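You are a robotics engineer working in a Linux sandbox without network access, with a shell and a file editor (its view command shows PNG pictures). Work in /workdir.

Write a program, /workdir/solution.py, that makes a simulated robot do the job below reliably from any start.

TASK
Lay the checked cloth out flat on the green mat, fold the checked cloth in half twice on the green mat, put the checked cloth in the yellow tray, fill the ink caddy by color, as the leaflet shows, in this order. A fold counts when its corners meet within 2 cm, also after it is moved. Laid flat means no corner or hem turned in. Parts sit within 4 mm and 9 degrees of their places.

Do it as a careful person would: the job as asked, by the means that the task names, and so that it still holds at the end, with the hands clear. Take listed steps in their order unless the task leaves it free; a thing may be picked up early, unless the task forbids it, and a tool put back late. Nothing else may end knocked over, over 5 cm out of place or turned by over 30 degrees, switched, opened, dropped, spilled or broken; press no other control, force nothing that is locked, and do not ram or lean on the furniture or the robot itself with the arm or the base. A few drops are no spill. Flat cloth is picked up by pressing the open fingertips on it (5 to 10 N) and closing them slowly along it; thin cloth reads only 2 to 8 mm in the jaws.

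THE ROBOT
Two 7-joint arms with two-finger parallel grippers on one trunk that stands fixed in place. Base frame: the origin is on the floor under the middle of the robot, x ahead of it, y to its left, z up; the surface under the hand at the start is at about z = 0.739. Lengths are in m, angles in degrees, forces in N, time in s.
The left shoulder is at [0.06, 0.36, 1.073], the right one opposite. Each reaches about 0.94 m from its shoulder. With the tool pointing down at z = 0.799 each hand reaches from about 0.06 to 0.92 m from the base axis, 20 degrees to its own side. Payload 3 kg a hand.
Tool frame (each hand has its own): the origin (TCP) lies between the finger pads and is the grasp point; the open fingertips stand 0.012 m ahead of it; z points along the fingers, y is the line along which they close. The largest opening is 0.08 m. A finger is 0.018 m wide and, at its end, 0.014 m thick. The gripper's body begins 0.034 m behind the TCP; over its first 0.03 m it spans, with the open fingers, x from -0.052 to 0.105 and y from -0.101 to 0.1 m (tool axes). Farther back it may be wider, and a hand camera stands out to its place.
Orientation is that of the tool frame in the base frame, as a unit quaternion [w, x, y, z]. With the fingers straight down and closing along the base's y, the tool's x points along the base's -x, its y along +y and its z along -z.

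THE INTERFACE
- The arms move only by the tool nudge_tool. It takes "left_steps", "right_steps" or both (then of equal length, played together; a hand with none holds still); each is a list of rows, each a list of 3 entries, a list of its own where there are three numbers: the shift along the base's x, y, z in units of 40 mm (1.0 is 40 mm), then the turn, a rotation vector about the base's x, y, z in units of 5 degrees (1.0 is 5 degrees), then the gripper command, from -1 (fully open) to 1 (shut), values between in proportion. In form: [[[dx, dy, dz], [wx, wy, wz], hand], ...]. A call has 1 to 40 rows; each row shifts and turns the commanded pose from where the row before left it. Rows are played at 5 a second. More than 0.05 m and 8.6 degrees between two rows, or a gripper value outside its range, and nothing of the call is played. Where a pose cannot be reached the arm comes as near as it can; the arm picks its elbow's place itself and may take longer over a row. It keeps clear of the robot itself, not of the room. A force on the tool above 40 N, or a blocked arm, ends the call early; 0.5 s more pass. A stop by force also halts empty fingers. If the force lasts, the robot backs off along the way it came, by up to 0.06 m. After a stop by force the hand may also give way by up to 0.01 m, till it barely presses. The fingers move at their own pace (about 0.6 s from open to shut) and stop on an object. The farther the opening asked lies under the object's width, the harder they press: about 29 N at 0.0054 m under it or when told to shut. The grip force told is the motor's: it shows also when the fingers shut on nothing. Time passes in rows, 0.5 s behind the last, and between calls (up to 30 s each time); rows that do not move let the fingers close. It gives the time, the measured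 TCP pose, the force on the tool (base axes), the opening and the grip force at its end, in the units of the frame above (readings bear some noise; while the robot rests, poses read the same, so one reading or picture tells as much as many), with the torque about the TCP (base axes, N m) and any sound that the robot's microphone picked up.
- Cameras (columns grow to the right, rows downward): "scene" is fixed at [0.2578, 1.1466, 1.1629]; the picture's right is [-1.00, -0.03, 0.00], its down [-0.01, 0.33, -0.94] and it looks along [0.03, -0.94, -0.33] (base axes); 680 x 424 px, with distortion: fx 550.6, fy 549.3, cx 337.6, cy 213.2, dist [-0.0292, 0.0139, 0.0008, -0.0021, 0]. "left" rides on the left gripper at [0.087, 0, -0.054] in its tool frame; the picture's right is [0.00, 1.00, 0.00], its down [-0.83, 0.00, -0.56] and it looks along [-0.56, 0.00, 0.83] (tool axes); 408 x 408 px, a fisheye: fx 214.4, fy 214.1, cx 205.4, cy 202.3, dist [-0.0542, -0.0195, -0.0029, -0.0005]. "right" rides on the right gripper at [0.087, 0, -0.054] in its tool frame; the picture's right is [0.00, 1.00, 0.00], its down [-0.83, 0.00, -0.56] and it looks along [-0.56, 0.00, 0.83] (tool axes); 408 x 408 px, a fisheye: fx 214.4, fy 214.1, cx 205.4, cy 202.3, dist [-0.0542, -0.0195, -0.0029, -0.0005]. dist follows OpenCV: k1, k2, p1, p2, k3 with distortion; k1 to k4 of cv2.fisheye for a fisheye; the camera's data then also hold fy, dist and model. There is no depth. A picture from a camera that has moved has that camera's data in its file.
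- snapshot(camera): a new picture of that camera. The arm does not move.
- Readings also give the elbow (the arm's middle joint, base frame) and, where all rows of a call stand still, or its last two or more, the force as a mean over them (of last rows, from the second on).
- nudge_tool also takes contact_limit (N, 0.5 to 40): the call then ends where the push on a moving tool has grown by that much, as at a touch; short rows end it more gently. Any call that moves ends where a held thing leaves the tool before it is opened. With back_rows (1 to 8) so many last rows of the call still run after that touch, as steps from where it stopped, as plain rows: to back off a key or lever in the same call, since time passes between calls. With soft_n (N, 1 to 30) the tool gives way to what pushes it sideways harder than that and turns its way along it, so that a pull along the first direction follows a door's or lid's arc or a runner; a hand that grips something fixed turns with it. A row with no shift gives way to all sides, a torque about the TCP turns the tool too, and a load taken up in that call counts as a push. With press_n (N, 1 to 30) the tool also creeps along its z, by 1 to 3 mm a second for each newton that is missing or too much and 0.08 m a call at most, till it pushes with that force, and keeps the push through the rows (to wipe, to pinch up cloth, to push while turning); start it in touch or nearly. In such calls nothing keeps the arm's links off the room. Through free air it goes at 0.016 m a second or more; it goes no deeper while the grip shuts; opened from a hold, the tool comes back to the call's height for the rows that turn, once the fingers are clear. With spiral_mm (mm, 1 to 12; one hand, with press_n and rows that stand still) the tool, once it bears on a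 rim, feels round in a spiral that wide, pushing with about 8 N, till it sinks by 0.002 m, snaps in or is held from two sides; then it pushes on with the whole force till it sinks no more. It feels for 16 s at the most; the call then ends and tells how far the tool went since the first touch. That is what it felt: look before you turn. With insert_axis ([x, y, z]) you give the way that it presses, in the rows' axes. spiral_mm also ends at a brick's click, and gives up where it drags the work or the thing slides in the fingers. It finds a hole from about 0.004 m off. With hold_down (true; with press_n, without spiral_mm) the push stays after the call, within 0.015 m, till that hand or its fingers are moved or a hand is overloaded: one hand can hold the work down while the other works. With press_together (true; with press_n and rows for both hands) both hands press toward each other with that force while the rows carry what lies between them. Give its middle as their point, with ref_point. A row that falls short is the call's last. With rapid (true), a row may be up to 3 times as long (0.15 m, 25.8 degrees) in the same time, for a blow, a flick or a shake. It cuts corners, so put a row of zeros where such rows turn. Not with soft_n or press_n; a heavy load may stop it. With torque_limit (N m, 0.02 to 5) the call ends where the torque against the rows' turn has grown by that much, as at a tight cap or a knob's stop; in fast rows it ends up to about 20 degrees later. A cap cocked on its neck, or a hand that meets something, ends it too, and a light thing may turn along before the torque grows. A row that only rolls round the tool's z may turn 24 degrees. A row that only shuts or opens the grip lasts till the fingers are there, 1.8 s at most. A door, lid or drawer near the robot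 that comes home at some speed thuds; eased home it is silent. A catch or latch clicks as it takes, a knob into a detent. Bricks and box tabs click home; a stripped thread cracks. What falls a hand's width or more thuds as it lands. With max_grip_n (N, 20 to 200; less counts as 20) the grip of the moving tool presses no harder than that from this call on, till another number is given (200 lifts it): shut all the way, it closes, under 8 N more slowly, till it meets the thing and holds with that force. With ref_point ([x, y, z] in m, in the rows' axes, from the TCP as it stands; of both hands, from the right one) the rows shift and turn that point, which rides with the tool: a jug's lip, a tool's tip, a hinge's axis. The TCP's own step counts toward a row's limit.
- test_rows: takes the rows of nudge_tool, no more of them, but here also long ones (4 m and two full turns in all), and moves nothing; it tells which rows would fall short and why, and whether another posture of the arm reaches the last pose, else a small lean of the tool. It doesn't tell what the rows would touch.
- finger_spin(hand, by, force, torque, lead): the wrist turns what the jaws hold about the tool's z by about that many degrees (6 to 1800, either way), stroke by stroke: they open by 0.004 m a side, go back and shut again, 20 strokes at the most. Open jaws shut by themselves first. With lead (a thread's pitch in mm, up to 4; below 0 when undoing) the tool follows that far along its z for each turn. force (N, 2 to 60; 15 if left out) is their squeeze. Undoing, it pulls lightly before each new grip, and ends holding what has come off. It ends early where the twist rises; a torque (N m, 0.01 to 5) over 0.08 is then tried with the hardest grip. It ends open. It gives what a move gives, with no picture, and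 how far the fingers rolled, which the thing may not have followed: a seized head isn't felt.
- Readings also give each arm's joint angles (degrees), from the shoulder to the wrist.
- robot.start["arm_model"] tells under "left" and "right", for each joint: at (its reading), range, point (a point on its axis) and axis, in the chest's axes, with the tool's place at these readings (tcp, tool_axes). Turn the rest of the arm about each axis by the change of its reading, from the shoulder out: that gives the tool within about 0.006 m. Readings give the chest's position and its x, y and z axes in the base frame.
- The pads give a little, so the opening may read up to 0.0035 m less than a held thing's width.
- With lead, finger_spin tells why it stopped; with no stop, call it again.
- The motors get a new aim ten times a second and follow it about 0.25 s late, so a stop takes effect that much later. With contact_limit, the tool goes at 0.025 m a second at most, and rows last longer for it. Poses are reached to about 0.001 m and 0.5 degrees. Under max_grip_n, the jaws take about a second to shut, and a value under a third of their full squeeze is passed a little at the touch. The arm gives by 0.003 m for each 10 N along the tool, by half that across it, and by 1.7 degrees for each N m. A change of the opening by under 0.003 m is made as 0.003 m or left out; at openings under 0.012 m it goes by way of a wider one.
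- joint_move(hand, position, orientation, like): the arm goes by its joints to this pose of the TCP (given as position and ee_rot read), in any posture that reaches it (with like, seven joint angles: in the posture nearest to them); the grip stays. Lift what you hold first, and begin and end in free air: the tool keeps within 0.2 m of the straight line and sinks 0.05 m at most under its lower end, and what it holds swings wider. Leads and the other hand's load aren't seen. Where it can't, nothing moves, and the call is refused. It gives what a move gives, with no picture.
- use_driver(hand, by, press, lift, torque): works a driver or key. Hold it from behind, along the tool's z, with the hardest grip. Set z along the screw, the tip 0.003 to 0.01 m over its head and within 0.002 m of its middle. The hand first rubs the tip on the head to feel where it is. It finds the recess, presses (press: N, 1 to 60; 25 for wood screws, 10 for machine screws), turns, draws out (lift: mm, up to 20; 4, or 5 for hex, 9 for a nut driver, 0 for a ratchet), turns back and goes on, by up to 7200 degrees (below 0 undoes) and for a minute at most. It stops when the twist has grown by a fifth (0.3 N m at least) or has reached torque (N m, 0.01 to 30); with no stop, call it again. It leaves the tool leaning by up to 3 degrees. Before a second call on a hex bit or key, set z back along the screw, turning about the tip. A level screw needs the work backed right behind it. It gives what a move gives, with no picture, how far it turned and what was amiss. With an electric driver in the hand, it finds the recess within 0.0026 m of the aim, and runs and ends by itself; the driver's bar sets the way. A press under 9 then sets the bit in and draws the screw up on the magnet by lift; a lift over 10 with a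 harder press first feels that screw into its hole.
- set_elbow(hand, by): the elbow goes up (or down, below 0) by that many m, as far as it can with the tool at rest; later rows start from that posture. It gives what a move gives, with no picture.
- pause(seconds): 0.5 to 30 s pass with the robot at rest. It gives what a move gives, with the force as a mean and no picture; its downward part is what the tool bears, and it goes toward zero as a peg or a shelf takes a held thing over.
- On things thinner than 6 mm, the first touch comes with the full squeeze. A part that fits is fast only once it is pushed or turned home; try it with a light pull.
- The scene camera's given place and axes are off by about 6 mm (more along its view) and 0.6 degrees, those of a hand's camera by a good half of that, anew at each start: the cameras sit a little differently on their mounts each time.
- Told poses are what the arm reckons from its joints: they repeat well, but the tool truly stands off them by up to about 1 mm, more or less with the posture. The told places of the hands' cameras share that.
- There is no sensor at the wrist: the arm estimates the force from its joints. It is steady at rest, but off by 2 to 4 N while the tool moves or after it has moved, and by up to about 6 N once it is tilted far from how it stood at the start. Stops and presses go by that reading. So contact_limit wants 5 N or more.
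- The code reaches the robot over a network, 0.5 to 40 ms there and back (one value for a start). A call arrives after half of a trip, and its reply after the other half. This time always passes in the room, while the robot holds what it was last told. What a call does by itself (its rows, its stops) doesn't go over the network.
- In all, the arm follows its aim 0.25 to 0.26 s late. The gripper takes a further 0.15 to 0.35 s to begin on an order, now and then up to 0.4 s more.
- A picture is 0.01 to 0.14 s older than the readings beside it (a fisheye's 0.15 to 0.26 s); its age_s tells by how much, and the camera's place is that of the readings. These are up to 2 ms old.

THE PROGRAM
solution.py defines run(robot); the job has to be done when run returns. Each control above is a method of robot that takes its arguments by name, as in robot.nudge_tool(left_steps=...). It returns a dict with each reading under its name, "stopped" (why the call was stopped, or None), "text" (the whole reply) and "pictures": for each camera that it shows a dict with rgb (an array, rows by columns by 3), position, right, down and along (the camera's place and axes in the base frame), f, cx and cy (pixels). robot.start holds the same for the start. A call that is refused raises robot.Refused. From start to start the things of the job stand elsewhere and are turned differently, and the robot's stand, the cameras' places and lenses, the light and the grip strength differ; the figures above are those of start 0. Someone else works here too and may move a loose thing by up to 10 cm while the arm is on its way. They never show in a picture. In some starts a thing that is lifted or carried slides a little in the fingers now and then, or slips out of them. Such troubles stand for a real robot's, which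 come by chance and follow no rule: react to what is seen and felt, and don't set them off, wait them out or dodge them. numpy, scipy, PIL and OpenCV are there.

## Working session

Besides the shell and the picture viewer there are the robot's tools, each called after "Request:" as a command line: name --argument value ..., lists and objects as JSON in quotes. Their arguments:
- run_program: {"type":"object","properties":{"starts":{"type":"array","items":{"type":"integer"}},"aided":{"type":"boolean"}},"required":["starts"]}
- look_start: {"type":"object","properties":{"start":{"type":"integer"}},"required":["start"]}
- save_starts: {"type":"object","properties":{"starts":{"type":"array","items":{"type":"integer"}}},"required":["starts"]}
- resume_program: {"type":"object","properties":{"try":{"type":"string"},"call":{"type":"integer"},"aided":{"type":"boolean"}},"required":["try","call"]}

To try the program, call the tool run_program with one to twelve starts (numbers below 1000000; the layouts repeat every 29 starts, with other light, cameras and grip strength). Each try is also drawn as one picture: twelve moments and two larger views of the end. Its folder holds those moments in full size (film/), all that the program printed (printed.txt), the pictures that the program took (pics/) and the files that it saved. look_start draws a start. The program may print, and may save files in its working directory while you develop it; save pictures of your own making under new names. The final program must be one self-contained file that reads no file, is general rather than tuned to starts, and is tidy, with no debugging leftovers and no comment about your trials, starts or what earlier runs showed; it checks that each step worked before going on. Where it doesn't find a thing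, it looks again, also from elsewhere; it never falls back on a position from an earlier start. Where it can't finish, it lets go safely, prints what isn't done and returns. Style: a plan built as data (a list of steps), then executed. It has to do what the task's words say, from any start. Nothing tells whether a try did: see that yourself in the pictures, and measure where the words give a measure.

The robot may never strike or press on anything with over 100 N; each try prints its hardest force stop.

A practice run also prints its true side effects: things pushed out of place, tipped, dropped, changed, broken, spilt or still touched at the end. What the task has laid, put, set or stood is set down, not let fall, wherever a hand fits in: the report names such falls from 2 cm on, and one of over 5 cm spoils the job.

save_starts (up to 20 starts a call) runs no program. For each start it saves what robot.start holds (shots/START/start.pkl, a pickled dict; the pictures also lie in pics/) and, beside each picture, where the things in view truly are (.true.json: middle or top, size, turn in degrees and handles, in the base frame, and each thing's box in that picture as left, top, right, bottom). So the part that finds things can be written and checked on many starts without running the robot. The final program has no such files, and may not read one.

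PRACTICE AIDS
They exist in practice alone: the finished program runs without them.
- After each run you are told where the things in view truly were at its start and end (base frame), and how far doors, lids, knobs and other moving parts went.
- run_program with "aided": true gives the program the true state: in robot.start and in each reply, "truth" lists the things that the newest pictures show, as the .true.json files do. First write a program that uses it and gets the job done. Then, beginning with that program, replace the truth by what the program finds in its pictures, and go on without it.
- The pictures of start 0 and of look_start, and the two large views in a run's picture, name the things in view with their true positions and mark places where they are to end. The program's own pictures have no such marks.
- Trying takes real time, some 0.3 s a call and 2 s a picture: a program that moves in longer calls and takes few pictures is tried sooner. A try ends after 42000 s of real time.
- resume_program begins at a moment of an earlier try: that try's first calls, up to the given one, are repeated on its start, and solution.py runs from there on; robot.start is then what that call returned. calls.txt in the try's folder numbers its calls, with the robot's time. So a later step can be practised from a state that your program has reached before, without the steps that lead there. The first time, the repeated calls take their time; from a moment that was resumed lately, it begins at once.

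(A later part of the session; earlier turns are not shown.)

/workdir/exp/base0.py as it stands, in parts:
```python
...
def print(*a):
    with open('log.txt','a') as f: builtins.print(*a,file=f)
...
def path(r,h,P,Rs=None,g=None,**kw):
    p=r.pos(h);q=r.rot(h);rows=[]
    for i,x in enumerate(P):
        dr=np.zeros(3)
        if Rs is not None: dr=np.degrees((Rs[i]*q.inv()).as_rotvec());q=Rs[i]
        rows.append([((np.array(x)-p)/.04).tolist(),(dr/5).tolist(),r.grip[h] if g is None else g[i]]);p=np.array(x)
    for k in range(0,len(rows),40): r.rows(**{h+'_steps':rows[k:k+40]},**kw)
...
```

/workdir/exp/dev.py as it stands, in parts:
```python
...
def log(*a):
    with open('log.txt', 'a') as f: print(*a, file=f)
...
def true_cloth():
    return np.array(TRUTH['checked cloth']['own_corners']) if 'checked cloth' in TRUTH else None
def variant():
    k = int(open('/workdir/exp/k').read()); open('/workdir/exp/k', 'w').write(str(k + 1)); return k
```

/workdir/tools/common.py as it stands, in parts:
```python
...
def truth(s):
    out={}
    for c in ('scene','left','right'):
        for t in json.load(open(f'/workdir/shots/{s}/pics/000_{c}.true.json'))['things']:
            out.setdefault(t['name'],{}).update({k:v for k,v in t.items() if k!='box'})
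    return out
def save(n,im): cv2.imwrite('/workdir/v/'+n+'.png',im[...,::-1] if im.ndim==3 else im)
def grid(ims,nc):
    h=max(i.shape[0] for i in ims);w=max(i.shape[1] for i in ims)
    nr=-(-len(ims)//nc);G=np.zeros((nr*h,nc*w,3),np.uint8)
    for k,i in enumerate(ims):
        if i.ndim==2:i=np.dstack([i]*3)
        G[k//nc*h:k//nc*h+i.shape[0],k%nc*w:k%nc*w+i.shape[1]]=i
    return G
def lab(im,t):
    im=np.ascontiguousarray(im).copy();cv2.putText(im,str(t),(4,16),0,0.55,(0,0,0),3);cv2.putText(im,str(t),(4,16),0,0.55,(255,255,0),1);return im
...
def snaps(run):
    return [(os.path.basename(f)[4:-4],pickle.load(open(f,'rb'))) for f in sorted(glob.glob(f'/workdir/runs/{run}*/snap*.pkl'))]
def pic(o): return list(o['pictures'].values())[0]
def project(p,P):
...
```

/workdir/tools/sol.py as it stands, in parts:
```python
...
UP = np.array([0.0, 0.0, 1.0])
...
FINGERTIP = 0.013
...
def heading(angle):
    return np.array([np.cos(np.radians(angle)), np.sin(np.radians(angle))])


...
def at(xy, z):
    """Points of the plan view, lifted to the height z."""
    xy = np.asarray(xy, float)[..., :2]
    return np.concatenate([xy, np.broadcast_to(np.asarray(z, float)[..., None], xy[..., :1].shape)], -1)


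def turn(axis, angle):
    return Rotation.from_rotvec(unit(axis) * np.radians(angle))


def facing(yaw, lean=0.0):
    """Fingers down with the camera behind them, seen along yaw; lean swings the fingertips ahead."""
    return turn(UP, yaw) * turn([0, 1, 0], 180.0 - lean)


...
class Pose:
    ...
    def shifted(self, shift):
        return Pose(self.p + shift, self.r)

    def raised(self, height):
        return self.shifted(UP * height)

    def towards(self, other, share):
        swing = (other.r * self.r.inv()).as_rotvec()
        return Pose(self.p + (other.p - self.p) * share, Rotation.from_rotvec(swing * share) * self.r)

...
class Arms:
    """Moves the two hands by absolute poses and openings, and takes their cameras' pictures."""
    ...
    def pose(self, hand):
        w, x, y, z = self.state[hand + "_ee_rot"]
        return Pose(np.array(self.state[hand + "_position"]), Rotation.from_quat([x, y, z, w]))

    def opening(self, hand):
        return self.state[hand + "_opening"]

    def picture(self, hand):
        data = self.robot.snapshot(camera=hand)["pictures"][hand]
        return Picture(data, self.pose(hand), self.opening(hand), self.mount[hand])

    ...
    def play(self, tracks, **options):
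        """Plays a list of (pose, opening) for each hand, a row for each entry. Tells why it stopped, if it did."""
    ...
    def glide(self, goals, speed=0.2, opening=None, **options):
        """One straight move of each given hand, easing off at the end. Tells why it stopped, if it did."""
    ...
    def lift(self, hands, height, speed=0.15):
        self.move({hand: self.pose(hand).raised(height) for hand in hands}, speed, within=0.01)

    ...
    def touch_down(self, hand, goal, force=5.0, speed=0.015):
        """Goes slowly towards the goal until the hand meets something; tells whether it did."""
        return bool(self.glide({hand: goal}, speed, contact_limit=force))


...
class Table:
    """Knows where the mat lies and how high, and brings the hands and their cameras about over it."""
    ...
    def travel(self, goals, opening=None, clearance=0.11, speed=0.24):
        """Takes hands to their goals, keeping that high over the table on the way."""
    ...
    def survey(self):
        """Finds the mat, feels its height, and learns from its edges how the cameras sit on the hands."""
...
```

```bash
cd /workdir && cat exp/dev.py exp/e11.py tools/common.py tools/build.sh; cat exp/base0.py
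```

```text
# ---- development hooks
import pickle, os, time, sys, traceback
_T0 = time.time(); _N = [0]; TRUTH = {}
np.set_printoptions(precision=4, suppress=True, linewidth=200)
def log(*a):
    with open('log.txt', 'a') as f: print(*a, file=f)
_picture = Arms.picture
def _pic(self, hand):
    o = self.robot.snapshot(camera=hand)
    for t in o.get('truth') or []: TRUTH.setdefault(t['name'], {}).update(t)
    p = Picture(o["pictures"][hand], self.pose(hand), self.opening(hand), self.mount[hand])
    names = [f.name for f in traceback.extract_stack()[:-1] if f.filename == __file__ or 'solution' in f.filename]
    names = [n for n in names if n not in ('run', 'look_at', 'look_from', '<listcomp>', '<lambda>', '_w')]
    _N[0] += 1; p.number = _N[0]
    pickle.dump(dict(o, tool=(p.tool.p, p.tool.r.as_quat()), opening=p.opening, mount=self.mount[hand], clock=self.state['clock'], table=getattr(self, 'tab', None) and self.tab.mat and (self.tab.mat.centre, self.tab.mat.size, self.tab.mat.yaw, self.tab.mat_z)),
                open('snap%03d_%s_%s.pkl' % (_N[0], hand[0], '.'.join(names[-2:])), 'wb'))
    return p
Arms.picture = _pic
_play = Arms.play
def _pl(self, tracks, **k):
    s = _play(self, tracks, **k)
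    extra = [l for l in self.state['text'].split('\n') if not l.startswith(('left_', 'right_', 'chest', 'clock', 'left joints', 'right joints'))]
    with open('moves.txt', 'a') as f:
        print('%.1f' % self.state['clock'], '%.0f' % (time.time() - _T0), '.'.join(x.name for x in traceback.extract_stack()[-5:-1]), k, *[(h, len(t), t[-1][0].p, self.pose(h).p, '%.1f' % self.pose(h).gap(t[-1][0])[1], self.opening(h), self.state[h + '_gripper_force'], self.state[h + '_contact_force'], self.state[h + '_joint angles']) for h, t in tracks.items()], extra, file=f)
    if extra and 'as much as was asked' not in extra[0]: log('   !! %.1f' % self.state['clock'], '.'.join(x.name for x in traceback.extract_stack()[-5:-1]), ' | '.join(extra)[:170])
    return s
Arms.play = _pl
_tinit = Table.__init__
def _ti(self, arms): _tinit(self, arms); arms.tab = self
Table.__init__ = _ti
_survey = Table.survey
def _sv(self):
    key = '/workdir/exp/cal_%s.pkl' % os.getcwd().split('start')[-1]
    if self.arms.robot.start.get('clock', 1) > 0:
        c, s, y, self.mat_z, self.arms.mount = pickle.load(open(key, 'rb')); self.mat = Rect(c, s, y)
        self.arms.asked_opening = {h: self.arms.opening(h) if self.arms.state[h + '_gripper_force'] < 2 else 0 for h in HANDS}
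        return
    _survey(self)
    pickle.dump((self.mat.centre, self.mat.size, self.mat.yaw, self.mat_z, self.arms.mount), open(key, 'wb'))
    log('survey', self.mat, '%.4f' % self.mat_z, self.arms.mount, TRUTH.get('green mat'))
Table.survey = _sv
def true_cloth():
    return np.array(TRUTH['checked cloth']['own_corners']) if 'checked cloth' in TRUTH else None
def variant():
    k = int(open('/workdir/exp/k').read()); open('/workdir/exp/k', 'w').write(str(k + 1)); return k
def run(robot):
    a=Arms(robot);t=Table(a);t.survey();m=t.mat
    c=m.world([-0.08,0.34]);t.look_at('left',c,0.3);t.look_at('left',m.world([0.15,0.34]),0.25)
    for loc,h,y in (([0.1,-0.325],0.22,0),([0.1,-0.325],0.16,0),([-0.08,-0.325],0.24,0),([-0.06,-0.25],0.17,-30),([-0.06,-0.40],0.17,30),([-0.13,-0.325],0.17,0)):
        t.look_at('right',m.world(loc),h,m.yaw+y)
import pickle,json,numpy as np,cv2
def load(s): return pickle.load(open(f'/workdir/shots/{s}/start.pkl','rb'))
def truth(s):
    out={}
    for c in ('scene','left','right'):
        for t in json.load(open(f'/workdir/shots/{s}/pics/000_{c}.true.json'))['things']:
            out.setdefault(t['name'],{}).update({k:v for k,v in t.items() if k!='box'})
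    return out
def save(n,im): cv2.imwrite('/workdir/v/'+n+'.png',im[...,::-1] if im.ndim==3 else im)
def grid(ims,nc):
    h=max(i.shape[0] for i in ims);w=max(i.shape[1] for i in ims)
    nr=-(-len(ims)//nc);G=np.zeros((nr*h,nc*w,3),np.uint8)
    for k,i in enumerate(ims):
        if i.ndim==2:i=np.dstack([i]*3)
        G[k//nc*h:k//nc*h+i.shape[0],k%nc*w:k%nc*w+i.shape[1]]=i
    return G
def lab(im,t):
    im=np.ascontiguousarray(im).copy();cv2.putText(im,str(t),(4,16),0,0.55,(0,0,0),3);cv2.putText(im,str(t),(4,16),0,0.55,(255,255,0),1);return im
import glob,os
def snaps(run):
    return [(os.path.basename(f)[4:-4],pickle.load(open(f,'rb'))) for f in sorted(glob.glob(f'/workdir/runs/{run}*/snap*.pkl'))]
def pic(o): return list(o['pictures'].values())[0]
def project(p,P):
    d=np.asarray(P,float)-p['position'];x=d@np.array(p['right']);y=d@np.array(p['down']);z=d@np.array(p['along'])
    k=p['dist']
    if p['model']=='fisheye':
        r=np.hypot(x,y)+1e-12;t=np.arctan2(r,z);td=t*(1+k[0]*t**2+k[1]*t**4+k[2]*t**6+k[3]*t**8);td=np.where(t>1.35,9,td)
        u=x/r*td;v=y/r*td
    else:
        z=np.maximum(z,1e-3);a=x/z;b=y/z;r2=a*a+b*b;f=1+k[0]*r2+k[1]*r2**2
        u=a*f+2*k[2]*a*b+k[3]*(r2+2*a*a);v=b*f+k[2]*(r2+2*b*b)+2*k[3]*a*b
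    return np.stack([p['cx']+p['f']*u,p['cy']+p['fy']*v],-1)
def plane(p,c,ex,ey,w,h,res):
    a=(np.arange(int(w/res))*res-w/2);b=(np.arange(int(h/res))*res-h/2)
    P=np.array(c)+a[None,:,None]*np.array(ex)+b[:,None,None]*np.array(ey)
    uv=project(p,P).astype(np.float32)
    return cv2.remap(p['rgb'],uv[...,0],uv[...,1],cv2.INTER_CUBIC)
def top(p,c,w,h,res): return plane(p,c,[0,-1,0],[-1,0,0],w,h,res)
#!/bin/bash
# build.sh [extra files appended]
cd /workdir; cat src/*.py "$@" > solution.py; cat src/*.py > tools/sol.py; python3 -m py_compile solution.py
import time, pickle
import numpy as np, cv2
from scipy.spatial.transform import Rotation as Rot
def rot_of(q): return Rot.from_quat([q[1],q[2],q[3],q[0]])
DOWN=Rot.from_matrix(np.diag([-1.,1,-1]))
def down(yaw=0,pitch=0): return Rot.from_euler('z',yaw,degrees=True)*Rot.from_euler('y',pitch,degrees=True)*DOWN
class R:
    def __init__(s,robot):
        s.r=robot;s.st=robot.start;s.grip={'left':-1,'right':-1};s.n=0;s.t0=time.time()
    def pos(s,h): return np.array(s.st[h+'_position'])
    def rot(s,h): return rot_of(s.st[h+'_ee_rot'])
    def show(s,tag,hs=('left','right')):
        if tag not in('pinch',): return
        print(tag,'clk',s.st['clock'],'real %.0f'%(time.time()-s.t0),'stop',s.st['stopped'])
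        for h in hs: print('    ',h,s.st[h+'_position'],s.st[h+'_ee_rot'],'F',s.st[h+'_contact_force'],'o',s.st[h+'_opening'],s.st[h+'_gripper_force'])
    def rows(s,tag='rows',**kw):
        s.st=s.r.nudge_tool(**kw)
        for h in ('left','right'):
            if h+'_steps' in kw: s.grip[h]=kw[h+'_steps'][-1][2]
        s.show(tag,[h for h in('left','right') if h+'_steps' in kw]);return s.st
    def go(s,step=0.04,ang=7,tag='go',left=None,right=None,**kw):
        T={h:t for h,t in(('left',left),('right',right)) if t is not None};D={};n=1
        for h,t in T.items():
            p,r,g=(list(t)+[None,None])[:3]
            dp=np.zeros(3) if p is None else np.array(p)-s.pos(h)
            dr=np.zeros(3) if r is None else np.degrees((r*s.rot(h).inv()).as_rotvec())
            D[h]=(dp,dr,s.grip[h] if g is None else g)
            n=max(n,int(np.ceil(np.linalg.norm(dp)/step)),int(np.ceil(np.linalg.norm(dr)/ang)))
        k=0
        while k<n:
            m=min(40,n-k);k+=m
            s.rows(tag,**{h+'_steps':[[(d[0]/n/.04).tolist(),(d[1]/n/5).tolist(),float(d[2])]]*m for h,d in D.items()},**kw)
            if s.st['stopped']:break
        return s.st
    def snap(s,c,tag=''):
        o=s.r.snapshot(camera=c);s.n+=1
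        pickle.dump(o,open('snap%02d_%s_%s.pkl'%(s.n,c,tag),'wb'))
        for t in o.get('truth',[]) or []:
            if isinstance(t,dict) and t.get('name')=='checked cloth': tag and print('  snap',s.n,c,tag,t.get('own_corners'),t.get('top_z'),t.get('lies_open'),{k:v for k,v in t.items() if k not in('name','centre','corners','own_corners','top_z','lies_open','box')})
        return o
    def cloth(s,tag=''):
        o=s.snap('scene',tag)
        return np.array([t for t in o['truth'] if t['name']=='checked cloth'][0]['own_corners'])
Z=[0,0,0]
def gcmd(w): return 1-2*w/0.08
def pinch(r,h,xy,rot,w,zs=0.739,f=7,n=10):
    r.go(**{h:([xy[0],xy[1],zs+0.05],rot,gcmd(w))})
    r.go(**{h:([xy[0],xy[1],zs+0.024],rot)})
    r.go(**{h:([xy[0],xy[1],zs],)},step=0.004,contact_limit=6)
    r.rows(**{h+'_steps':[[Z,Z,gcmd(w)]]*3+[[Z,Z,g] for g in np.linspace(gcmd(w),1,n)]+[[Z,Z,1]]*1},press_n=f,tag='pinch')

import builtins
def print(*a):
    with open('log.txt','a') as f: builtins.print(*a,file=f)
def thing(r,n): return [t for t in r.r.start['truth'] if t['name']==n][0]
def path(r,h,P,Rs=None,g=None,**kw):
    p=r.pos(h);q=r.rot(h);rows=[]
    for i,x in enumerate(P):
        dr=np.zeros(3)
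        if Rs is not None: dr=np.degrees((Rs[i]*q.inv()).as_rotvec());q=Rs[i]
        rows.append([((np.array(x)-p)/.04).tolist(),(dr/5).tolist(),r.grip[h] if g is None else g[i]]);p=np.array(x)
    for k in range(0,len(rows),40): r.rows(**{h+'_steps':rows[k:k+40]},**kw)
def view(r,tag):
    r.go(left=(r.pos('left')+[0,0,0.06],))
    r.go(left=([0.48,0.11,0.98],down(0,15),-1))
    o=r.snap('left',tag)
    return np.array([t for t in o['truth'] if t['name']=='checked cloth'][0]['own_corners'])
def slide(r,h,a,b,turn,yaw=0):
    r.go(**{h:([a[0],a[1],0.765],down(yaw),-1)})
    r.go(**{h:([a[0],a[1],0.74],)},step=0.004,contact_limit=6)
    n=int(max(np.linalg.norm(np.array(b)-a)/0.008,abs(turn)/3,3))
    r.rows(**{h+'_steps':[[Z,Z,-1]]*2+[[[(b[0]-a[0])/n/.04,(b[1]-a[1])/n/.04,0],[0,0,turn/n/5],-1]]*n},press_n=5)
def pinch(r,h,xy,rot,w,zs=0.741,f=5,n=None,hover=0.024):
    r.go(**{h:([xy[0],xy[1],zs+0.06],rot,gcmd(w))})
    r.go(**{h:([xy[0],xy[1],zs+hover],rot)})
    r.go(**{h:([xy[0],xy[1],zs],)},step=0.003,contact_limit=5)
    for k in range(4):
        n=max(1,int(w/0.0039))
        r.rows(**{h+'_steps':[[Z,Z,gcmd(w)]]*3+[[Z,Z,gcmd(w*(1-i/n))] for i in range(1,n+1)]},press_n=f,tag='pinch')
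        if not r.st['stopped']: break
        w=r.st[h+'_opening']
def pinch2(r,T,w,zs=0.741,f=7,hover=0.024):
    r.go(**{h:([p[0],p[1],zs+0.07],q,gcmd(w)) for h,(p,q) in T.items()})
    r.go(**{h:([p[0],p[1],zs+hover],q) for h,(p,q) in T.items()})
    for h,(p,q) in T.items(): r.go(**{h:([p[0],p[1],zs],)},step=0.003,contact_limit=5)
    for k in range(4):
        n=max(1,int(w/0.0039))
        r.rows(**{h+'_steps':[[Z,Z,gcmd(w)]]*3+[[Z,Z,gcmd(w*(1-i/n))] for i in range(1,n+1)] for h in T},press_n=f,tag='pinch')
        if not r.st['stopped']: break
        w=max(r.st[h+'_opening'] for h in T)
def paths(r,T,**kw):
    A={}
    for h,L in T.items():
        p=r.pos(h);q=r.rot(h);rows=[]
        for x,o,*g in L:
            rows.append([((np.array(x)-p)/.04).tolist(),(np.degrees((o*q.inv()).as_rotvec())/5).tolist(),g[0] if g else r.grip[h]]);p=np.array(x);q=o
        A[h+'_steps']=rows
    r.rows(**A,**kw)
    if r.st['stopped']: print('STOP',r.st['stopped'])
def arc(p0,p1,q0,q1,H,n=24):
    rv=(q1*q0.inv()).as_rotvec()
    return [(p0+(p1-p0)*(1-np.cos(np.pi*t))/2+[0,0,np.sin(np.pi*t)*H],Rot.from_rotvec(rv*t)*q0) for t in np.arange(1,n+1)/n]
def view(r,tag):
    r.go(left=(r.pos('left')+[0,0,0.07],),right=(r.pos('right')+[0,0,0.07],),step=0.015)
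    r.go(left=([0.46,0.11,0.95],down(0,15),-1),right=([0.4,-0.2,0.95],down(0)))
    o=r.snap('left',tag)
    return np.array([t for t in o['truth'] if t['name']=='checked cloth'][0]['own_corners'])
def variant():
    k=int(open('/workdir/exp/k').read());open('/workdir/exp/k','w').write(str(k+1));return k
def ry(t): return Rot.from_euler('y',t,degrees=True)
def rx(t): return Rot.from_euler('x',t,degrees=True)
def view(r,tag):
    r.go(left=(r.pos('left')+[0,0,0.07],),right=(r.pos('right')+[0,0,0.07],),step=0.02)
    r.go(right=([0.45,-0.2,0.95],down(0)))
    r.go(left=([0.50,0.11,0.93],down(0,15),-1))
    o=r.snap('left',tag)
    return np.array([t for t in o['truth'] if t['name']=='checked cloth'][0]['own_corners'])
def carry(r,T,u,dist,zend,H=0.10,sweep=0.05,cam='left'):
    u=np.array([u[0],u[1],0.])
    A={h:arc(r.pos(h),np.r_[(r.pos(h)+u*dist)[:2],zend],r.rot(h),T[h][1],H) for h in T}
    paths(r,{h:A[h][:12] for h in A});r.snap('scene')
    paths(r,{h:A[h][12:] for h in A});r.snap(cam,'end')
    r.rows(**{h+'_steps':[[Z,Z,gcmd(0.02)]]+[[(u*0.15).tolist(),Z,gcmd(0.02+0.012*i)] for i in range(1,6)] for h in A});r.snap(cam,'open')
    r.go(**{h:(r.pos(h)+u*sweep+[0,0,0.004],) for h in T},step=0.008);r.snap(cam,'sweep')
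    return view(r,'done')
def scoop(r,T,w,tilt,f=8,zs=0.741,gap=0.004,hover=0.03,st=0.004,share=0.5):
    """T: hand -> (edge point, inward unit vector, rot)"""
    U={h:np.r_[t[1],0.] for h,t in T.items()}
    Q={h:Rot.from_rotvec(np.cross(U[h],[0,0,1])*np.radians(tilt))*t[2] for h,t in T.items()}
    P={h:np.array(t[0][:2])+U[h][:2]*(w/2-gap) for h,t in T.items()}
    r.go(**{h:(np.r_[P[h],zs+0.07],Q[h],gcmd(w)) for h in T})
    r.go(**{h:(np.r_[P[h],zs+hover],Q[h]) for h in T})
    for h in T: r.go(**{h:(np.r_[P[h],zs],Q[h])},step=0.003,contact_limit=5)
    c0=r.st['clock']
    for k in range(4):
        n=max(1,int(w/st+.01));A={}
        for h in T:
            rows=[[Z,Z,gcmd(w)]]*2
            for i in range(1,n+1): rows+=[[(U[h]*w/n*share/.04).tolist(),Z,gcmd(w*(1-i/n))],[Z,Z,gcmd(w*(1-i/n))]]
            A[h+'_steps']=rows
        r.rows(**A,press_n=f)
        if not r.st['stopped']: break
        print('   stop',r.st['stopped'][:90]);w=max(r.st[h+'_opening'] for h in T)
    print('scoop dt %.1f'%(r.st['clock']-c0),[(r.st[h+'_position'],r.st[h+'_opening'],r.st[h+'_gripper_force']) for h in T])
```

```bash
cd /workdir && cat exp/e10.py; echo ----; cat exp/e9.py; echo; cat runs/022_start0/log.txt; ls runs/023_start0; cat tools/sn.py; python3 -c "
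import sys; sys.path.insert(0,'tools')
from common import *
t=truth(0)
for k,v in t.items(): print(k,v)
"
```

```text
def run(robot):
    r=R(robot);r.st=robot.pause(seconds=0.5);h='left'
    for tilt,w,end,dx in [(3,0.048,0,0.06),(3,0.048,1,0.025),(2,0.048,0,0.025),(5,0.048,1,0.06),(3,0.06,0,0.06),(3,0.036,1,0.06)]:
        c=r.cloth();print('--',tilt,w,end,dx,c.tolist())
        xo=min(c[:,0])
        e,u=(([xo-dx,min(c[1][1],c[2][1])],[0,1.]),([xo-dx,max(c[0][1],c[3][1])+0.003],[0,-1.]))[end]
        scoop(r,{h:(e,u,down(0))},w,tilt);r.snap(h)
        r.go(left=(r.pos(h)+[0,u[1]*0.02,0.05],),step=0.01)
        c=r.cloth();print('   lifted',r.st[h+'_opening'],r.st[h+'_gripper_force'],c[:,2],r.st['stopped'])
        r.go(left=(np.r_[e[0],e[1]+u[1]*0.04,0.764],),step=0.01)
        r.rows(left_steps=[[[0,-u[1]*0.15,0],Z,gcmd(0.012*i)] for i in range(1,7)])
        r.go(left=(r.pos(h)+[0,0,0.06],),step=0.02)
----
def run(robot):
    k=variant()
    r=R(robot);r.st=robot.pause(seconds=0.5)
    w=0.044;ix=w/2+0.009
    for att in range(3):
        c=r.cloth('st')
        xo=min(c[1][0],c[2][0]);ye=max(c[1][1],c[2][1])
        if k==0: T={'left':([xo-0.06,ye+ix],down(0))}
        if k==1:
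            T={'left':([xo-0.125,ye+ix],ry(-25)*down(0)),'right':([xo-0.018,ye+ix],ry(25)*down(180))}
            if att==0:
                r.go(left=([0.38,0.05,0.85],T['left'][1]),right=([0.50,-0.12,0.92],down(90)))
                r.go(right=([0.53,-0.02,0.86],T['right'][1]));print(r.st['text'])
        pinch2(r,T,w,f=8,hover=0.03)
        r.go(**{h:(r.pos(h)+[0,0,0.01],) for h in T})
        if all(r.st[h+'_opening']>0.001 for h in T): break
        r.rows(**{h+'_steps':[[Z,Z,gcmd(w)],[[0,0,1],Z,gcmd(w)]] for h in T})
    c=r.cloth('pinched')
    c=carry(r,T,[0,1],(c[0][1]+c[3][1])/2-r.pos('left')[1]-0.06,0.768)

-- 3 0.048 0 0.06 [[0.558, 0.258, 0.752], [0.577, -0.034, 0.762], [0.567, -0.04, 0.742], [0.562, 0.249, 0.742]]
scoop dt 5.7 [([0.4979, 0.0026, 0.7562], 0.0, 5.6)]
   lifted 0.0 5.1 [0.752 0.76  0.742 0.742] None
-- 3 0.048 1 0.025 [[0.562, 0.292, 0.752], [0.578, -0.001, 0.76], [0.567, -0.008, 0.742], [0.565, 0.284, 0.742]]
   stop stopped in row 20 (left hand): the held thing left the tool; the commanded pose is now the
scoop dt 6.6 [([0.5388, 0.2535, 0.7557], 0.0028, 28.9)]
   lifted 0.0028 28.9 [0.813 0.761 0.742 0.796] None
-- 2 0.048 0 0.025 [[0.567, 0.286, 0.755], [0.577, -0.002, 0.76], [0.566, -0.01, 0.742], [0.566, 0.274, 0.745]]
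   stop stopped in row 24 (left hand): the held thing left the tool; the commanded pose is now the
scoop dt 7.2 [([0.5419, 0.0316, 0.7555], 0.0032, 29.3)]
   lifted 0.0032 29.2 [0.755 0.82  0.79  0.745] None
-- 5 0.048 1 0.06 [[0.573, 0.284, 0.756], [0.579, 0.002, 0.767], [0.567, 0.0, 0.743], [0.568, 0.277, 0.745]]
scoop dt 5.8 [([0.5076, 0.2434, 0.7555], 0.0032, 8.4)]
   lifted 0.0032 7.8 [0.824 0.766 0.743 0.81 ] None
-- 3 0.06 0 0.06 [[0.571, 0.279, 0.753], [0.58, -0.004, 0.766], [0.57, -0.01, 0.743], [0.57, 0.27, 0.745]]
   stop stopped in row 30 (left hand): the held thing left the tool; the commanded pose is now the
scoop dt 7.8 [([0.5106, 0.0429, 0.7556], 0.0032, 28.7)]
   lifted 0.0032 28.9 [0.753 0.823 0.804 0.745] None
-- 3 0.036 1 0.06 [[0.577, 0.27, 0.753], [0.576, -0.015, 0.77], [0.564, -0.015, 0.758], [0.574, 0.263, 0.745]]
scoop dt 4.5 [([0.5051, 0.2414, 0.7556], 0.0035, 9.6)]
   lifted 0.0035 9.8 [0.819 0.766 0.751 0.808] None
calls.txt
film
film.png
log.txt
moves.txt
pics
printed.txt
snap001_l_survey.find_mat.pkl
snap002_r_survey.find_mat.pkl
snap003_r__sv.survey.pkl
snap004_r__sv.survey.pkl
snap005_r__sv.survey.pkl
snap006_r__sv.survey.pkl
snap007_l__sv.survey.pkl
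snap008_l__sv.survey.pkl
snap009_l__sv.survey.pkl
snap010_l__sv.survey.pkl
snap011_l_.pkl
snap012_l_.pkl
snap013_r_.pkl
snap014_r_.pkl
snap015_r_.pkl
snap016_r_.pkl
snap017_r_.pkl
snap018_r_.pkl
solution.py
import sys
from common import *
ims=[]
for run in sys.argv[1:]:
  run,*sel=run.split(',')
  for n,o in snaps(run):
    if sel and str(int(n[:2])) not in sel: continue
    im=pic(o)['rgb']
    if im.shape[1]>500: im=im[80:340,130:390]
    elif 'right' in n: im=im[40:300,75:335]
    ims.append(lab(cv2.resize(im,(300,300),interpolation=cv2.INTER_AREA),n))
save('a',grid(ims,4 if len(ims)<17 else 5))
checked cloth {'name': 'checked cloth', 'centre': [0.328, 0.424, 0.734], 'corners': [[0.48, 0.283, 0.742], [0.459, 0.585, 0.74], [0.221, 0.569, 0.667], [0.217, 0.268, 0.691]], 'top_z': 0.745, 'own_corners': [[0.221, 0.569, 0.667], [0.217, 0.268, 0.691], [0.48, 0.283, 0.742], [0.459, 0.585, 0.74]], 'lies_open': 0.89}
green mat {'name': 'green mat', 'top': [0.433, 0.11, 0.741], 'size': [0.41, 0.37], 'yaw': -91.0}
yellow tray {'name': 'yellow tray', 'top': [0.581, 0.479, 0.743], 'size': [0.195, 0.195, 0.028], 'yaw': -79.0, 'centre': [0.581, 0.479, 0.753], 'tilt': 0, 'foot_top_z': [0.739, 0.767]}
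pink ink cube {'name': 'pink ink cube', 'centre': [0.265, -0.217, 0.75], 'size': [0.033, 0.033, 0.021], 'yaw': -97.0, 'tilt': 0, 'foot_top_z': [0.739, 0.76]}
pink dauber {'name': 'pink dauber', 'centre': [0.362, -0.264, 0.765], 'size': [0.028, 0.028, 0.052], 'yaw': -29.0, 'tilt': 0, 'foot_top_z': [0.739, 0.791]}
pink ink refill {'name': 'pink ink refill', 'centre': [0.402, -0.15, 0.769], 'size': [0.022, 0.022, 0.06], 'yaw': -87.0, 'tilt': 0, 'foot_top_z': [0.739, 0.799]}
yellow ink cube {'name': 'yellow ink cube', 'centre': [0.3, -0.275, 0.75], 'size': [0.033, 0.033, 0.021], 'yaw': 171.0, 'tilt': 0, 'foot_top_z': [0.739, 0.76]}
yellow dauber {'name': 'yellow dauber', 'centre': [0.316, -0.115, 0.765], 'size': [0.028, 0.028, 0.052], 'yaw': -15.0, 'tilt': 0, 'foot_top_z': [0.739, 0.791]}
yellow ink refill {'name': 'yellow ink refill', 'centre': [0.414, -0.245, 0.769], 'size': [0.022, 0.022, 0.06], 'yaw': -78.0, 'tilt': 0, 'foot_top_z': [0.739, 0.799]}
blue ink cube {'name': 'blue ink cube', 'centre': [0.259, -0.155, 0.75], 'size': [0.033, 0.033, 0.021], 'yaw': 32.0, 'tilt': 0, 'foot_top_z': [0.739, 0.76]}
blue dauber {'name': 'blue dauber', 'centre': [0.318, -0.182, 0.765], 'size': [0.028, 0.028, 0.052], 'yaw': -92.0, 'tilt': 0, 'foot_top_z': [0.739, 0.791]}
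blue ink refill {'name': 'blue ink refill', 'centre': [0.356, -0.317, 0.769], 'size': [0.022, 0.022, 0.06], 'yaw': -41.0, 'tilt': 0, 'foot_top_z': [0.739, 0.799]}
ink caddy leaflet {'name': 'ink caddy leaflet', 'centre': [0.772, -0.036, 0.872], 'size': [0.42, 0.193, 0.265], 'yaw': -104.0, 'tilt': 0, 'foot_top_z': [0.739, 1.005]}
oak ink caddy {'name': 'oak ink caddy', 'centre': [0.526, -0.216, 0.75], 'size': [0.17, 0.158, 0.022], 'yaw': -91.0, 'tilt': 0, 'foot_top_z': [0.739, 0.761]}
```

View /workdir/start0/pics/000_right.png

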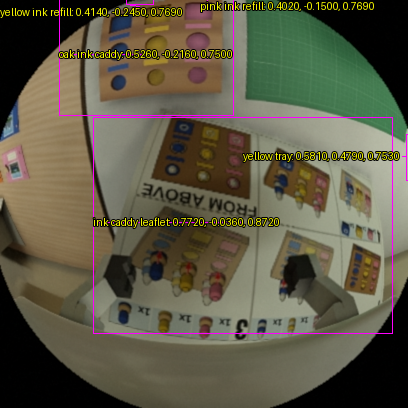

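```bash
cd /workdir && cat > tools/sn.py <<'E'
import sys
from common import *
# usage: sn.py [-s size] [-c cols] run[,n,n-m..] ...
args=sys.argv[1:];size=300;cols=4
while args[0].startswith('-'):
    if args[0]=='-s': size=int(args[1])
    if args[0]=='-c': cols=int(args[1])
    args=args[2:]
ims=[]
for run in args:
  run,*sel=run.split(',')
  S=set()
  for s in sel:
    a,*b=s.split('-');S|=set(range(int(a),int(b[0] if b else a)+1))
  for n,o in snaps(run):
    if S and int(n.split('_')[0]) not in S: continue
    im=pic(o)['rgb']
    if im.shape[1]>500:
        c=o.get('focus')
        if c is None: im=im[80:340,130:390]
        else:
            u,v=project(pic(o),c).astype(int);r=o.get('zoom',110);u=np.clip(u,r,680-r);v=np.clip(v,r,424-r);im=im[v-r:v+r,u-r:u+r]
    else: im=im[::-1,::-1]
    ims.append(lab(cv2.resize(im,(size,size),interpolation=cv2.INTER_AREA if im.shape[0]>size else cv2.INTER_CUBIC),n[:size//10]))
save('a',grid(ims,cols))
E
cd tools && python3 sn.py -s 408 -c 3 023_start0,11-16
```

```text
(no output)
```

View /workdir/v/a.png

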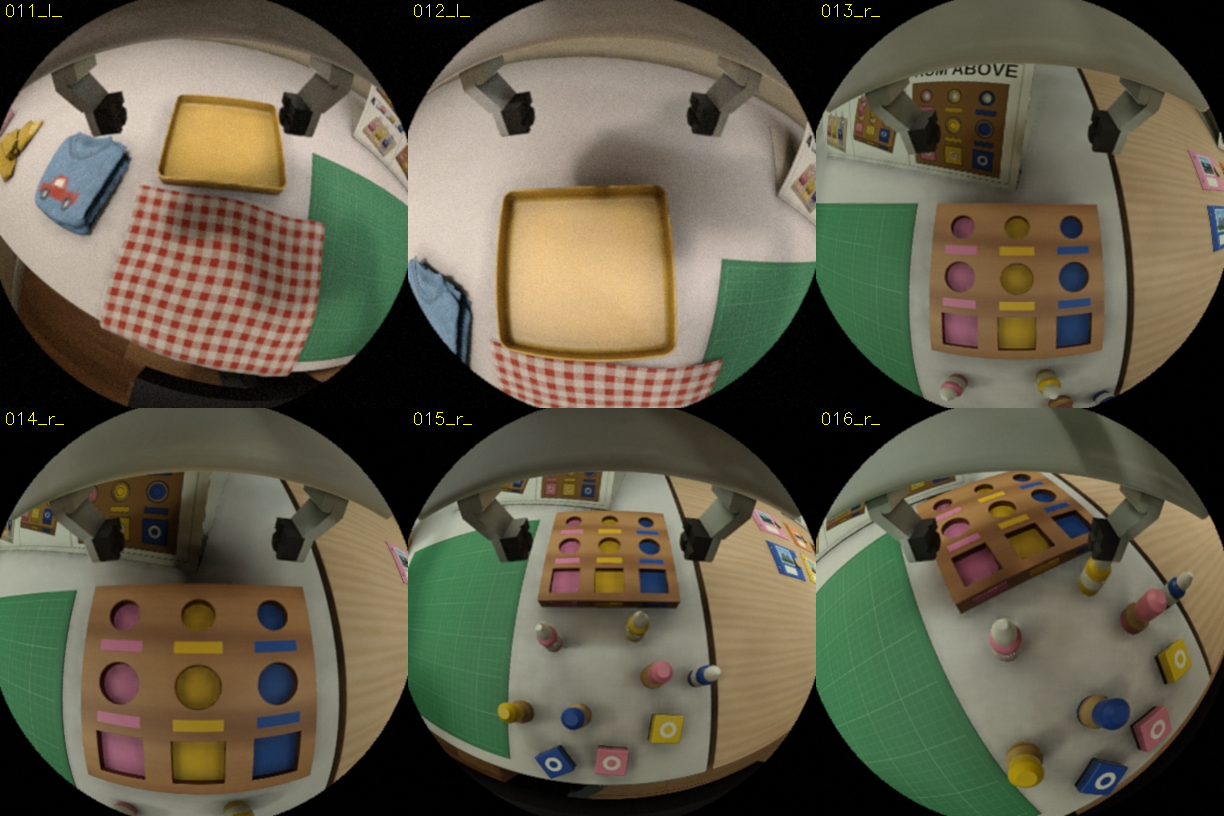

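```bash
cd /workdir && cat >> exp/dev.py <<'E'
def scene(a, tag='', focus=None, zoom=70):
    o = a.robot.snapshot(camera='scene')
    for t in o.get('truth') or []: TRUTH.setdefault(t['name'], {}).update(t)
    _N[0] += 1
    c = TRUTH.get('checked cloth')
    if focus is None and c: focus = np.array(c['centre']) + [0, 0, 0.02]
    pickle.dump(dict(o, focus=focus, zoom=zoom), open('snap%03d_s_%s.pkl' % (_N[0], tag), 'wb'))
    if c and tag: log('  #%d %s' % (_N[0], tag), (true_cloth() * 1000).round().astype(int).tolist(), 'top', c['top_z'], 'open', c['lies_open'])
    return true_cloth()
E
cat > exp/lib1.py <<'E'
def setup(robot):
    a=Arms(robot);t=Table(a);t.survey();a.state=robot.pause(seconds=0.5);return a,t
def grab(t,T,w,tilt=3,f=8,gap=0.004,share=0.5,hover=0.02,hold=1,lean=0):
    """T: hand -> (edge point, inward unit vector, yaw)"""
    a=t.arms;U={h:at(v[1],0) for h,v in T.items()}
    P={h:Pose(at(v[0][:2]+U[h][:2]*(w/2-gap),t.mat_z+FINGERTIP),turn(np.cross(U[h],UP),tilt)*facing(v[2],lean)) for h,v in T.items()}
    t.travel({h:P[h].raised(hover) for h in T},w,clearance=0.07)
    for h in T: a.touch_down(h,P[h].raised(-0.012))
    for k in range(4):
        n=max(1,int(w/0.0039));A={}
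        for h in T:
            p=a.pose(h);tr=[(p,w)]*2
            for i in range(1,n+1): tr+=[(p.shifted(U[h]*w*share*i/n),w*(1-i/n))]*(1+hold)
            A[h]=tr
        if not a.play(A,press_n=f): break
        w=max(a.opening(h) for h in T)
    log('grab',[(a.pose(h).p,a.opening(h),a.state[h+'_gripper_force']) for h in T])
def arc(p0,p1,H,n=24):
    return [Pose(p0.towards(p1,(1-np.cos(np.pi*s))/2).p+UP*np.sin(np.pi*s)*H,p0.towards(p1,s).r) for s in np.arange(1,n+1)/n]
def side_cam(t,h,xy,yaw,dist=0.3,height=0.16,lean=40):
    r=facing(yaw,lean);eye=at(xy-heading(yaw)*dist,t.z+height)
    t.travel({h:Pose(eye-r.apply([0.087,0,-0.054]),r)},0.08)
E
cat > exp/e12.py <<'E'
def run(robot):
    k=variant();a,t=setup(robot);h='right'
    c=scene(a,'start')
    side_cam(t,'left',np.array([0.49,0.13]),-45,0.26,0.13,75)
    a.picture('left')
    xo=min(c[:,0]);e=np.array([xo-0.06,min(c[1][1],c[2][1])]);u=np.array([0,1.]);U=at(u,0)
    grab(t,{h:(e,u,0)},0.044)
    c=scene(a,'grabbed');a.picture('left')
    p=a.pose(h);end=Pose(np.array([p.p[0],(c[0][1]+c[3][1])/2-0.05,0.768]),facing(0))
    A=[(q,0) for q in arc(p,end,0.10)]
    a.play({h:A[:12]});scene(a,'mid');a.picture('left')
    a.play({h:A[12:]});scene(a,'end');a.picture('left');a.picture(h)
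    a.play({h:[(end,0.02)]+[(end.shifted(U*0.006*i),0.02+0.012*i) for i in range(1,6)]});scene(a,'open');a.picture('left');a.picture(h)
    a.glide({h:a.pose(h).shifted(U*0.05+UP*0.004)},0.04);scene(a,'swept');a.picture(h)
    a.lift([h],0.08);scene(a,'done');a.picture('left');a.picture(h)
E
echo 0 > exp/k; tools/build.sh exp/dev.py exp/lib1.py exp/e12.py
```

```text
(no output)
```

Request:
resume_program --try "020_start0" --call 39 --aided true

```text
start 0: the program crashed; ended at 80 s after 5 calls; force stops 0; side effects: none; picture: runs/024_start0/film.png
truly, at the start (base frame, m): checked cloth middle [0.328, 0.424, 0.734], its own corners [[0.221, 0.569, 0.667], [0.217, 0.268, 0.691], [0.48, 0.283, 0.742], [0.459, 0.585, 0.74]], 89% lying open; green mat top [0.433, 0.11, 0.741], turned -91.0 degrees; yellow tray top [0.581, 0.479, 0.743], turned -79.0 degrees; pink ink cube middle [0.265, -0.217, 0.75], turned -97.0 degrees; pink dauber middle [0.362, -0.264, 0.765], turned -29.0 degrees; pink ink refill middle [0.402, -0.15, 0.769], turned -87.0 degrees; yellow ink cube middle [0.3, -0.275, 0.75], turned 171.0 degrees; yellow dauber middle [0.316, -0.115, 0.765], turned -15.0 degrees; yellow ink refill middle [0.414, -0.245, 0.769], turned -78.0 degrees; blue ink cube middle [0.259, -0.155, 0.75], turned 32.0 degrees; blue dauber middle [0.318, -0.182, 0.765], turned -92.0 degrees; blue ink refill middle [0.356, -0.317, 0.769], turned -41.0 degrees; ink caddy leaflet middle [0.772, -0.036, 0.872], turned -104.0 degrees; oak ink caddy middle [0.526, -0.216, 0.75], turned -91.0 degrees; yellow tray middle [0.581, 0.479, 0.753], turned -79.0 degrees
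truly, at the end (base frame, m): checked cloth middle [0.498, 0.103, 0.746], its own corners [[0.558, 0.258, 0.752], [0.577, -0.034, 0.762], [0.567, -0.04, 0.742], [0.562, 0.249, 0.742]], 51% lying open; green mat top [0.433, 0.11, 0.741], turned -91.0 degrees; yellow tray top [0.581, 0.479, 0.743], turned -79.0 degrees; pink ink cube middle [0.265, -0.217, 0.75], turned -97.0 degrees; pink dauber middle [0.362, -0.264, 0.765], turned -29.0 degrees; pink ink refill middle [0.402, -0.15, 0.769], turned -87.0 degrees; yellow ink cube middle [0.3, -0.275, 0.75], turned 171.0 degrees; yellow dauber middle [0.316, -0.115, 0.765], turned -15.0 degrees; yellow ink refill middle [0.414, -0.245, 0.769], turned -78.0 degrees; blue ink cube middle [0.259, -0.155, 0.75], turned 32.0 degrees; blue dauber middle [0.318, -0.182, 0.765], turned -92.0 degrees; blue ink refill middle [0.356, -0.317, 0.769], turned -41.0 degrees; oak ink caddy middle [0.526, -0.216, 0.75], turned -91.0 degrees; yellow tray middle [0.581, 0.479, 0.753], turned -79.0 degrees; ink caddy leaflet middle [0.772, -0.036, 0.872], turned -104.0 degrees
Traceback (most recent call last):
  File "solution.py", line 638, in run
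    side_cam(t,'left',np.array([0.49,0.13]),-45,0.26,0.13,75)
    ~~~~~~~~^^^^^^^^^^^^^^^^^^^^^^^^^^^^^^^^^^^^^^^^^^^^^^^^^
  File "solution.py", line 634, in side_cam
    t.travel({h:Pose(eye-r.apply([0.087,0,-0.054]),r)},0.08)
    ~~~~~~~~^^^^^^^^^^^^^^^^^^^^^^^^^^^^^^^^^^^^^^^^^^^^^^^^
  File "solution.py", line 472, in travel
    self.arms.move({hand: lifted(pose) for hand, pose in goals.items()}, speed, opening, within=0.008)
    ~~~~~~~~~~~~~~^^^^^^^^^^^^^^^^^^^^^^^^^^^^^^^^^^^^^^^^^^^^^^^^^^^^^^^^^^^^^^^^^^^^^^^^^^^^^^^^^^^^
  File "solution.py", line 342, in move
    raise Trouble("a hand cannot reach its goal")
<run_path>.Trouble: a hand cannot reach its goal
```

```bash
cd /workdir && sed -i "s/side_cam(t,'left',np.array(\[0.49,0.13\]),-45,0.26,0.13,75)/side_cam(t,'left',np.array([0.49,0.17]),-100,0.36,0.14,10)/" exp/e12.py; tools/build.sh exp/dev.py exp/lib1.py exp/e12.py
```

```text
(no output)
```

Request:
resume_program --try "020_start0" --call 39 --aided true

```text
start 0: the program crashed; ended at 103 s after 28 calls; force stops 0; side effects: none; picture: runs/025_start0/film.png
truly, at the start (base frame, m): checked cloth middle [0.328, 0.424, 0.734], its own corners [[0.221, 0.569, 0.667], [0.217, 0.268, 0.691], [0.48, 0.283, 0.742], [0.459, 0.585, 0.74]], 89% lying open; green mat top [0.433, 0.11, 0.741], turned -91.0 degrees; yellow tray top [0.581, 0.479, 0.743], turned -79.0 degrees; pink ink cube middle [0.265, -0.217, 0.75], turned -97.0 degrees; pink dauber middle [0.362, -0.264, 0.765], turned -29.0 degrees; pink ink refill middle [0.402, -0.15, 0.769], turned -87.0 degrees; yellow ink cube middle [0.3, -0.275, 0.75], turned 171.0 degrees; yellow dauber middle [0.316, -0.115, 0.765], turned -15.0 degrees; yellow ink refill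 middle [0.414, -0.245, 0.769], turned -78.0 degrees; blue ink cube middle [0.259, -0.155, 0.75], turned 32.0 degrees; blue dauber middle [0.318, -0.182, 0.765], turned -92.0 degrees; blue ink refill middle [0.356, -0.317, 0.769], turned -41.0 degrees; ink caddy leaflet middle [0.772, -0.036, 0.872], turned -104.0 degrees; oak ink caddy middle [0.526, -0.216, 0.75], turned -91.0 degrees; yellow tray middle [0.581, 0.479, 0.753], turned -79.0 degrees
truly, at the end (base frame, m): checked cloth middle [0.501, 0.134, 0.746], its own corners [[0.561, 0.29, 0.752], [0.579, -0.004, 0.76], [0.568, -0.011, 0.742], [0.565, 0.281, 0.742]], 52% lying open; green mat top [0.433, 0.11, 0.741], turned -91.0 degrees; yellow tray top [0.581, 0.479, 0.743], turned -79.0 degrees; pink ink cube middle [0.265, -0.217, 0.75], turned -97.0 degrees; pink dauber middle [0.362, -0.264, 0.765], turned -29.0 degrees; pink ink refill middle [0.402, -0.15, 0.769], turned -87.0 degrees; yellow ink cube middle [0.3, -0.275, 0.75], turned 171.0 degrees; yellow dauber middle [0.316, -0.115, 0.765], turned -15.0 degrees; yellow ink refill middle [0.414, -0.245, 0.769], turned -78.0 degrees; blue ink cube middle [0.259, -0.155, 0.75], turned 32.0 degrees; blue dauber middle [0.318, -0.182, 0.765], turned -92.0 degrees; blue ink refill middle [0.356, -0.317, 0.769], turned -41.0 degrees; yellow tray middle [0.581, 0.479, 0.753], turned -79.0 degrees; folded blue baby t-shirt middle [0.438, 0.704, 0.768]; folded blue baby t-shirt middle [0.432, 0.698, 0.749]; ink caddy leaflet middle [0.772, -0.036, 0.872], turned -104.0 degrees
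Traceback (most recent call last):
  File "solution.py", line 649, in run
    a.lift([h],0.08);scene(a,'done');a.picture('left');a.picture(h)
    ~~~~~~^^^^^^^^^^
  File "solution.py", line 345, in lift
    self.move({hand: self.pose(hand).raised(height) for hand in hands}, speed, within=0.01)
    ~~~~~~~~~^^^^^^^^^^^^^^^^^^^^^^^^^^^^^^^^^^^^^^^^^^^^^^^^^^^^^^^^^^^^^^^^^^^^^^^^^^^^^^
  File "solution.py", line 342, in move
    raise Trouble("a hand cannot reach its goal")
<run_path>.Trouble: a hand cannot reach its goal
```

```bash
cd /workdir && cat runs/025_start0/log.txt; cd tools; python3 sn.py -s 290 -c 5 025
```

```text
  #1 start [[558, 258, 752], [577, -34, 762], [567, -40, 742], [562, 249, 742]] top 0.763 open 0.51
grab [(array([ 0.499 , -0.0002,  0.7559]), 0.0, 22.5)]
  #3 grabbed [[561, 290, 752], [579, -3, 759], [567, -9, 742], [565, 281, 742]] top 0.761 open 0.51
  #5 mid [[561, 290, 752], [579, -4, 760], [568, -11, 742], [565, 281, 742]] top 0.763 open 0.52
  #7 end [[561, 290, 752], [579, -4, 760], [568, -11, 742], [565, 281, 742]] top 0.763 open 0.52
  #10 open [[561, 290, 752], [579, -4, 760], [568, -11, 742], [565, 281, 742]] top 0.763 open 0.52
   !! 100.8 _run_code.<module>.run.glide right hand out of reach, approached as far as the arm can: row 3 (row 3: the arm would meet the other arm; short by 0.005 m and 0.0 degrees)
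  #13 swept [[561, 290, 752], [579, -4, 760], [568, -11, 742], [565, 281, 742]] top 0.763 open 0.52
   !! 101.6 run.lift.move.glide right hand out of reach, approached as far as the arm can: row 1 (row 1: the arm would meet the other arm; short by 0.013 m and 0.0 degrees)
   !! 102.3 run.lift.move.glide right hand out of reach, approached as far as the arm can: row 1 (row 1: the arm would meet the other arm; short by 0.013 m and 0.0 degrees)
   !! 103.1 run.lift.move.glide right hand out of reach, approached as far as the arm can: row 1 (row 1: the arm would meet the other arm; short by 0.013 m and 0.0 degrees)
```

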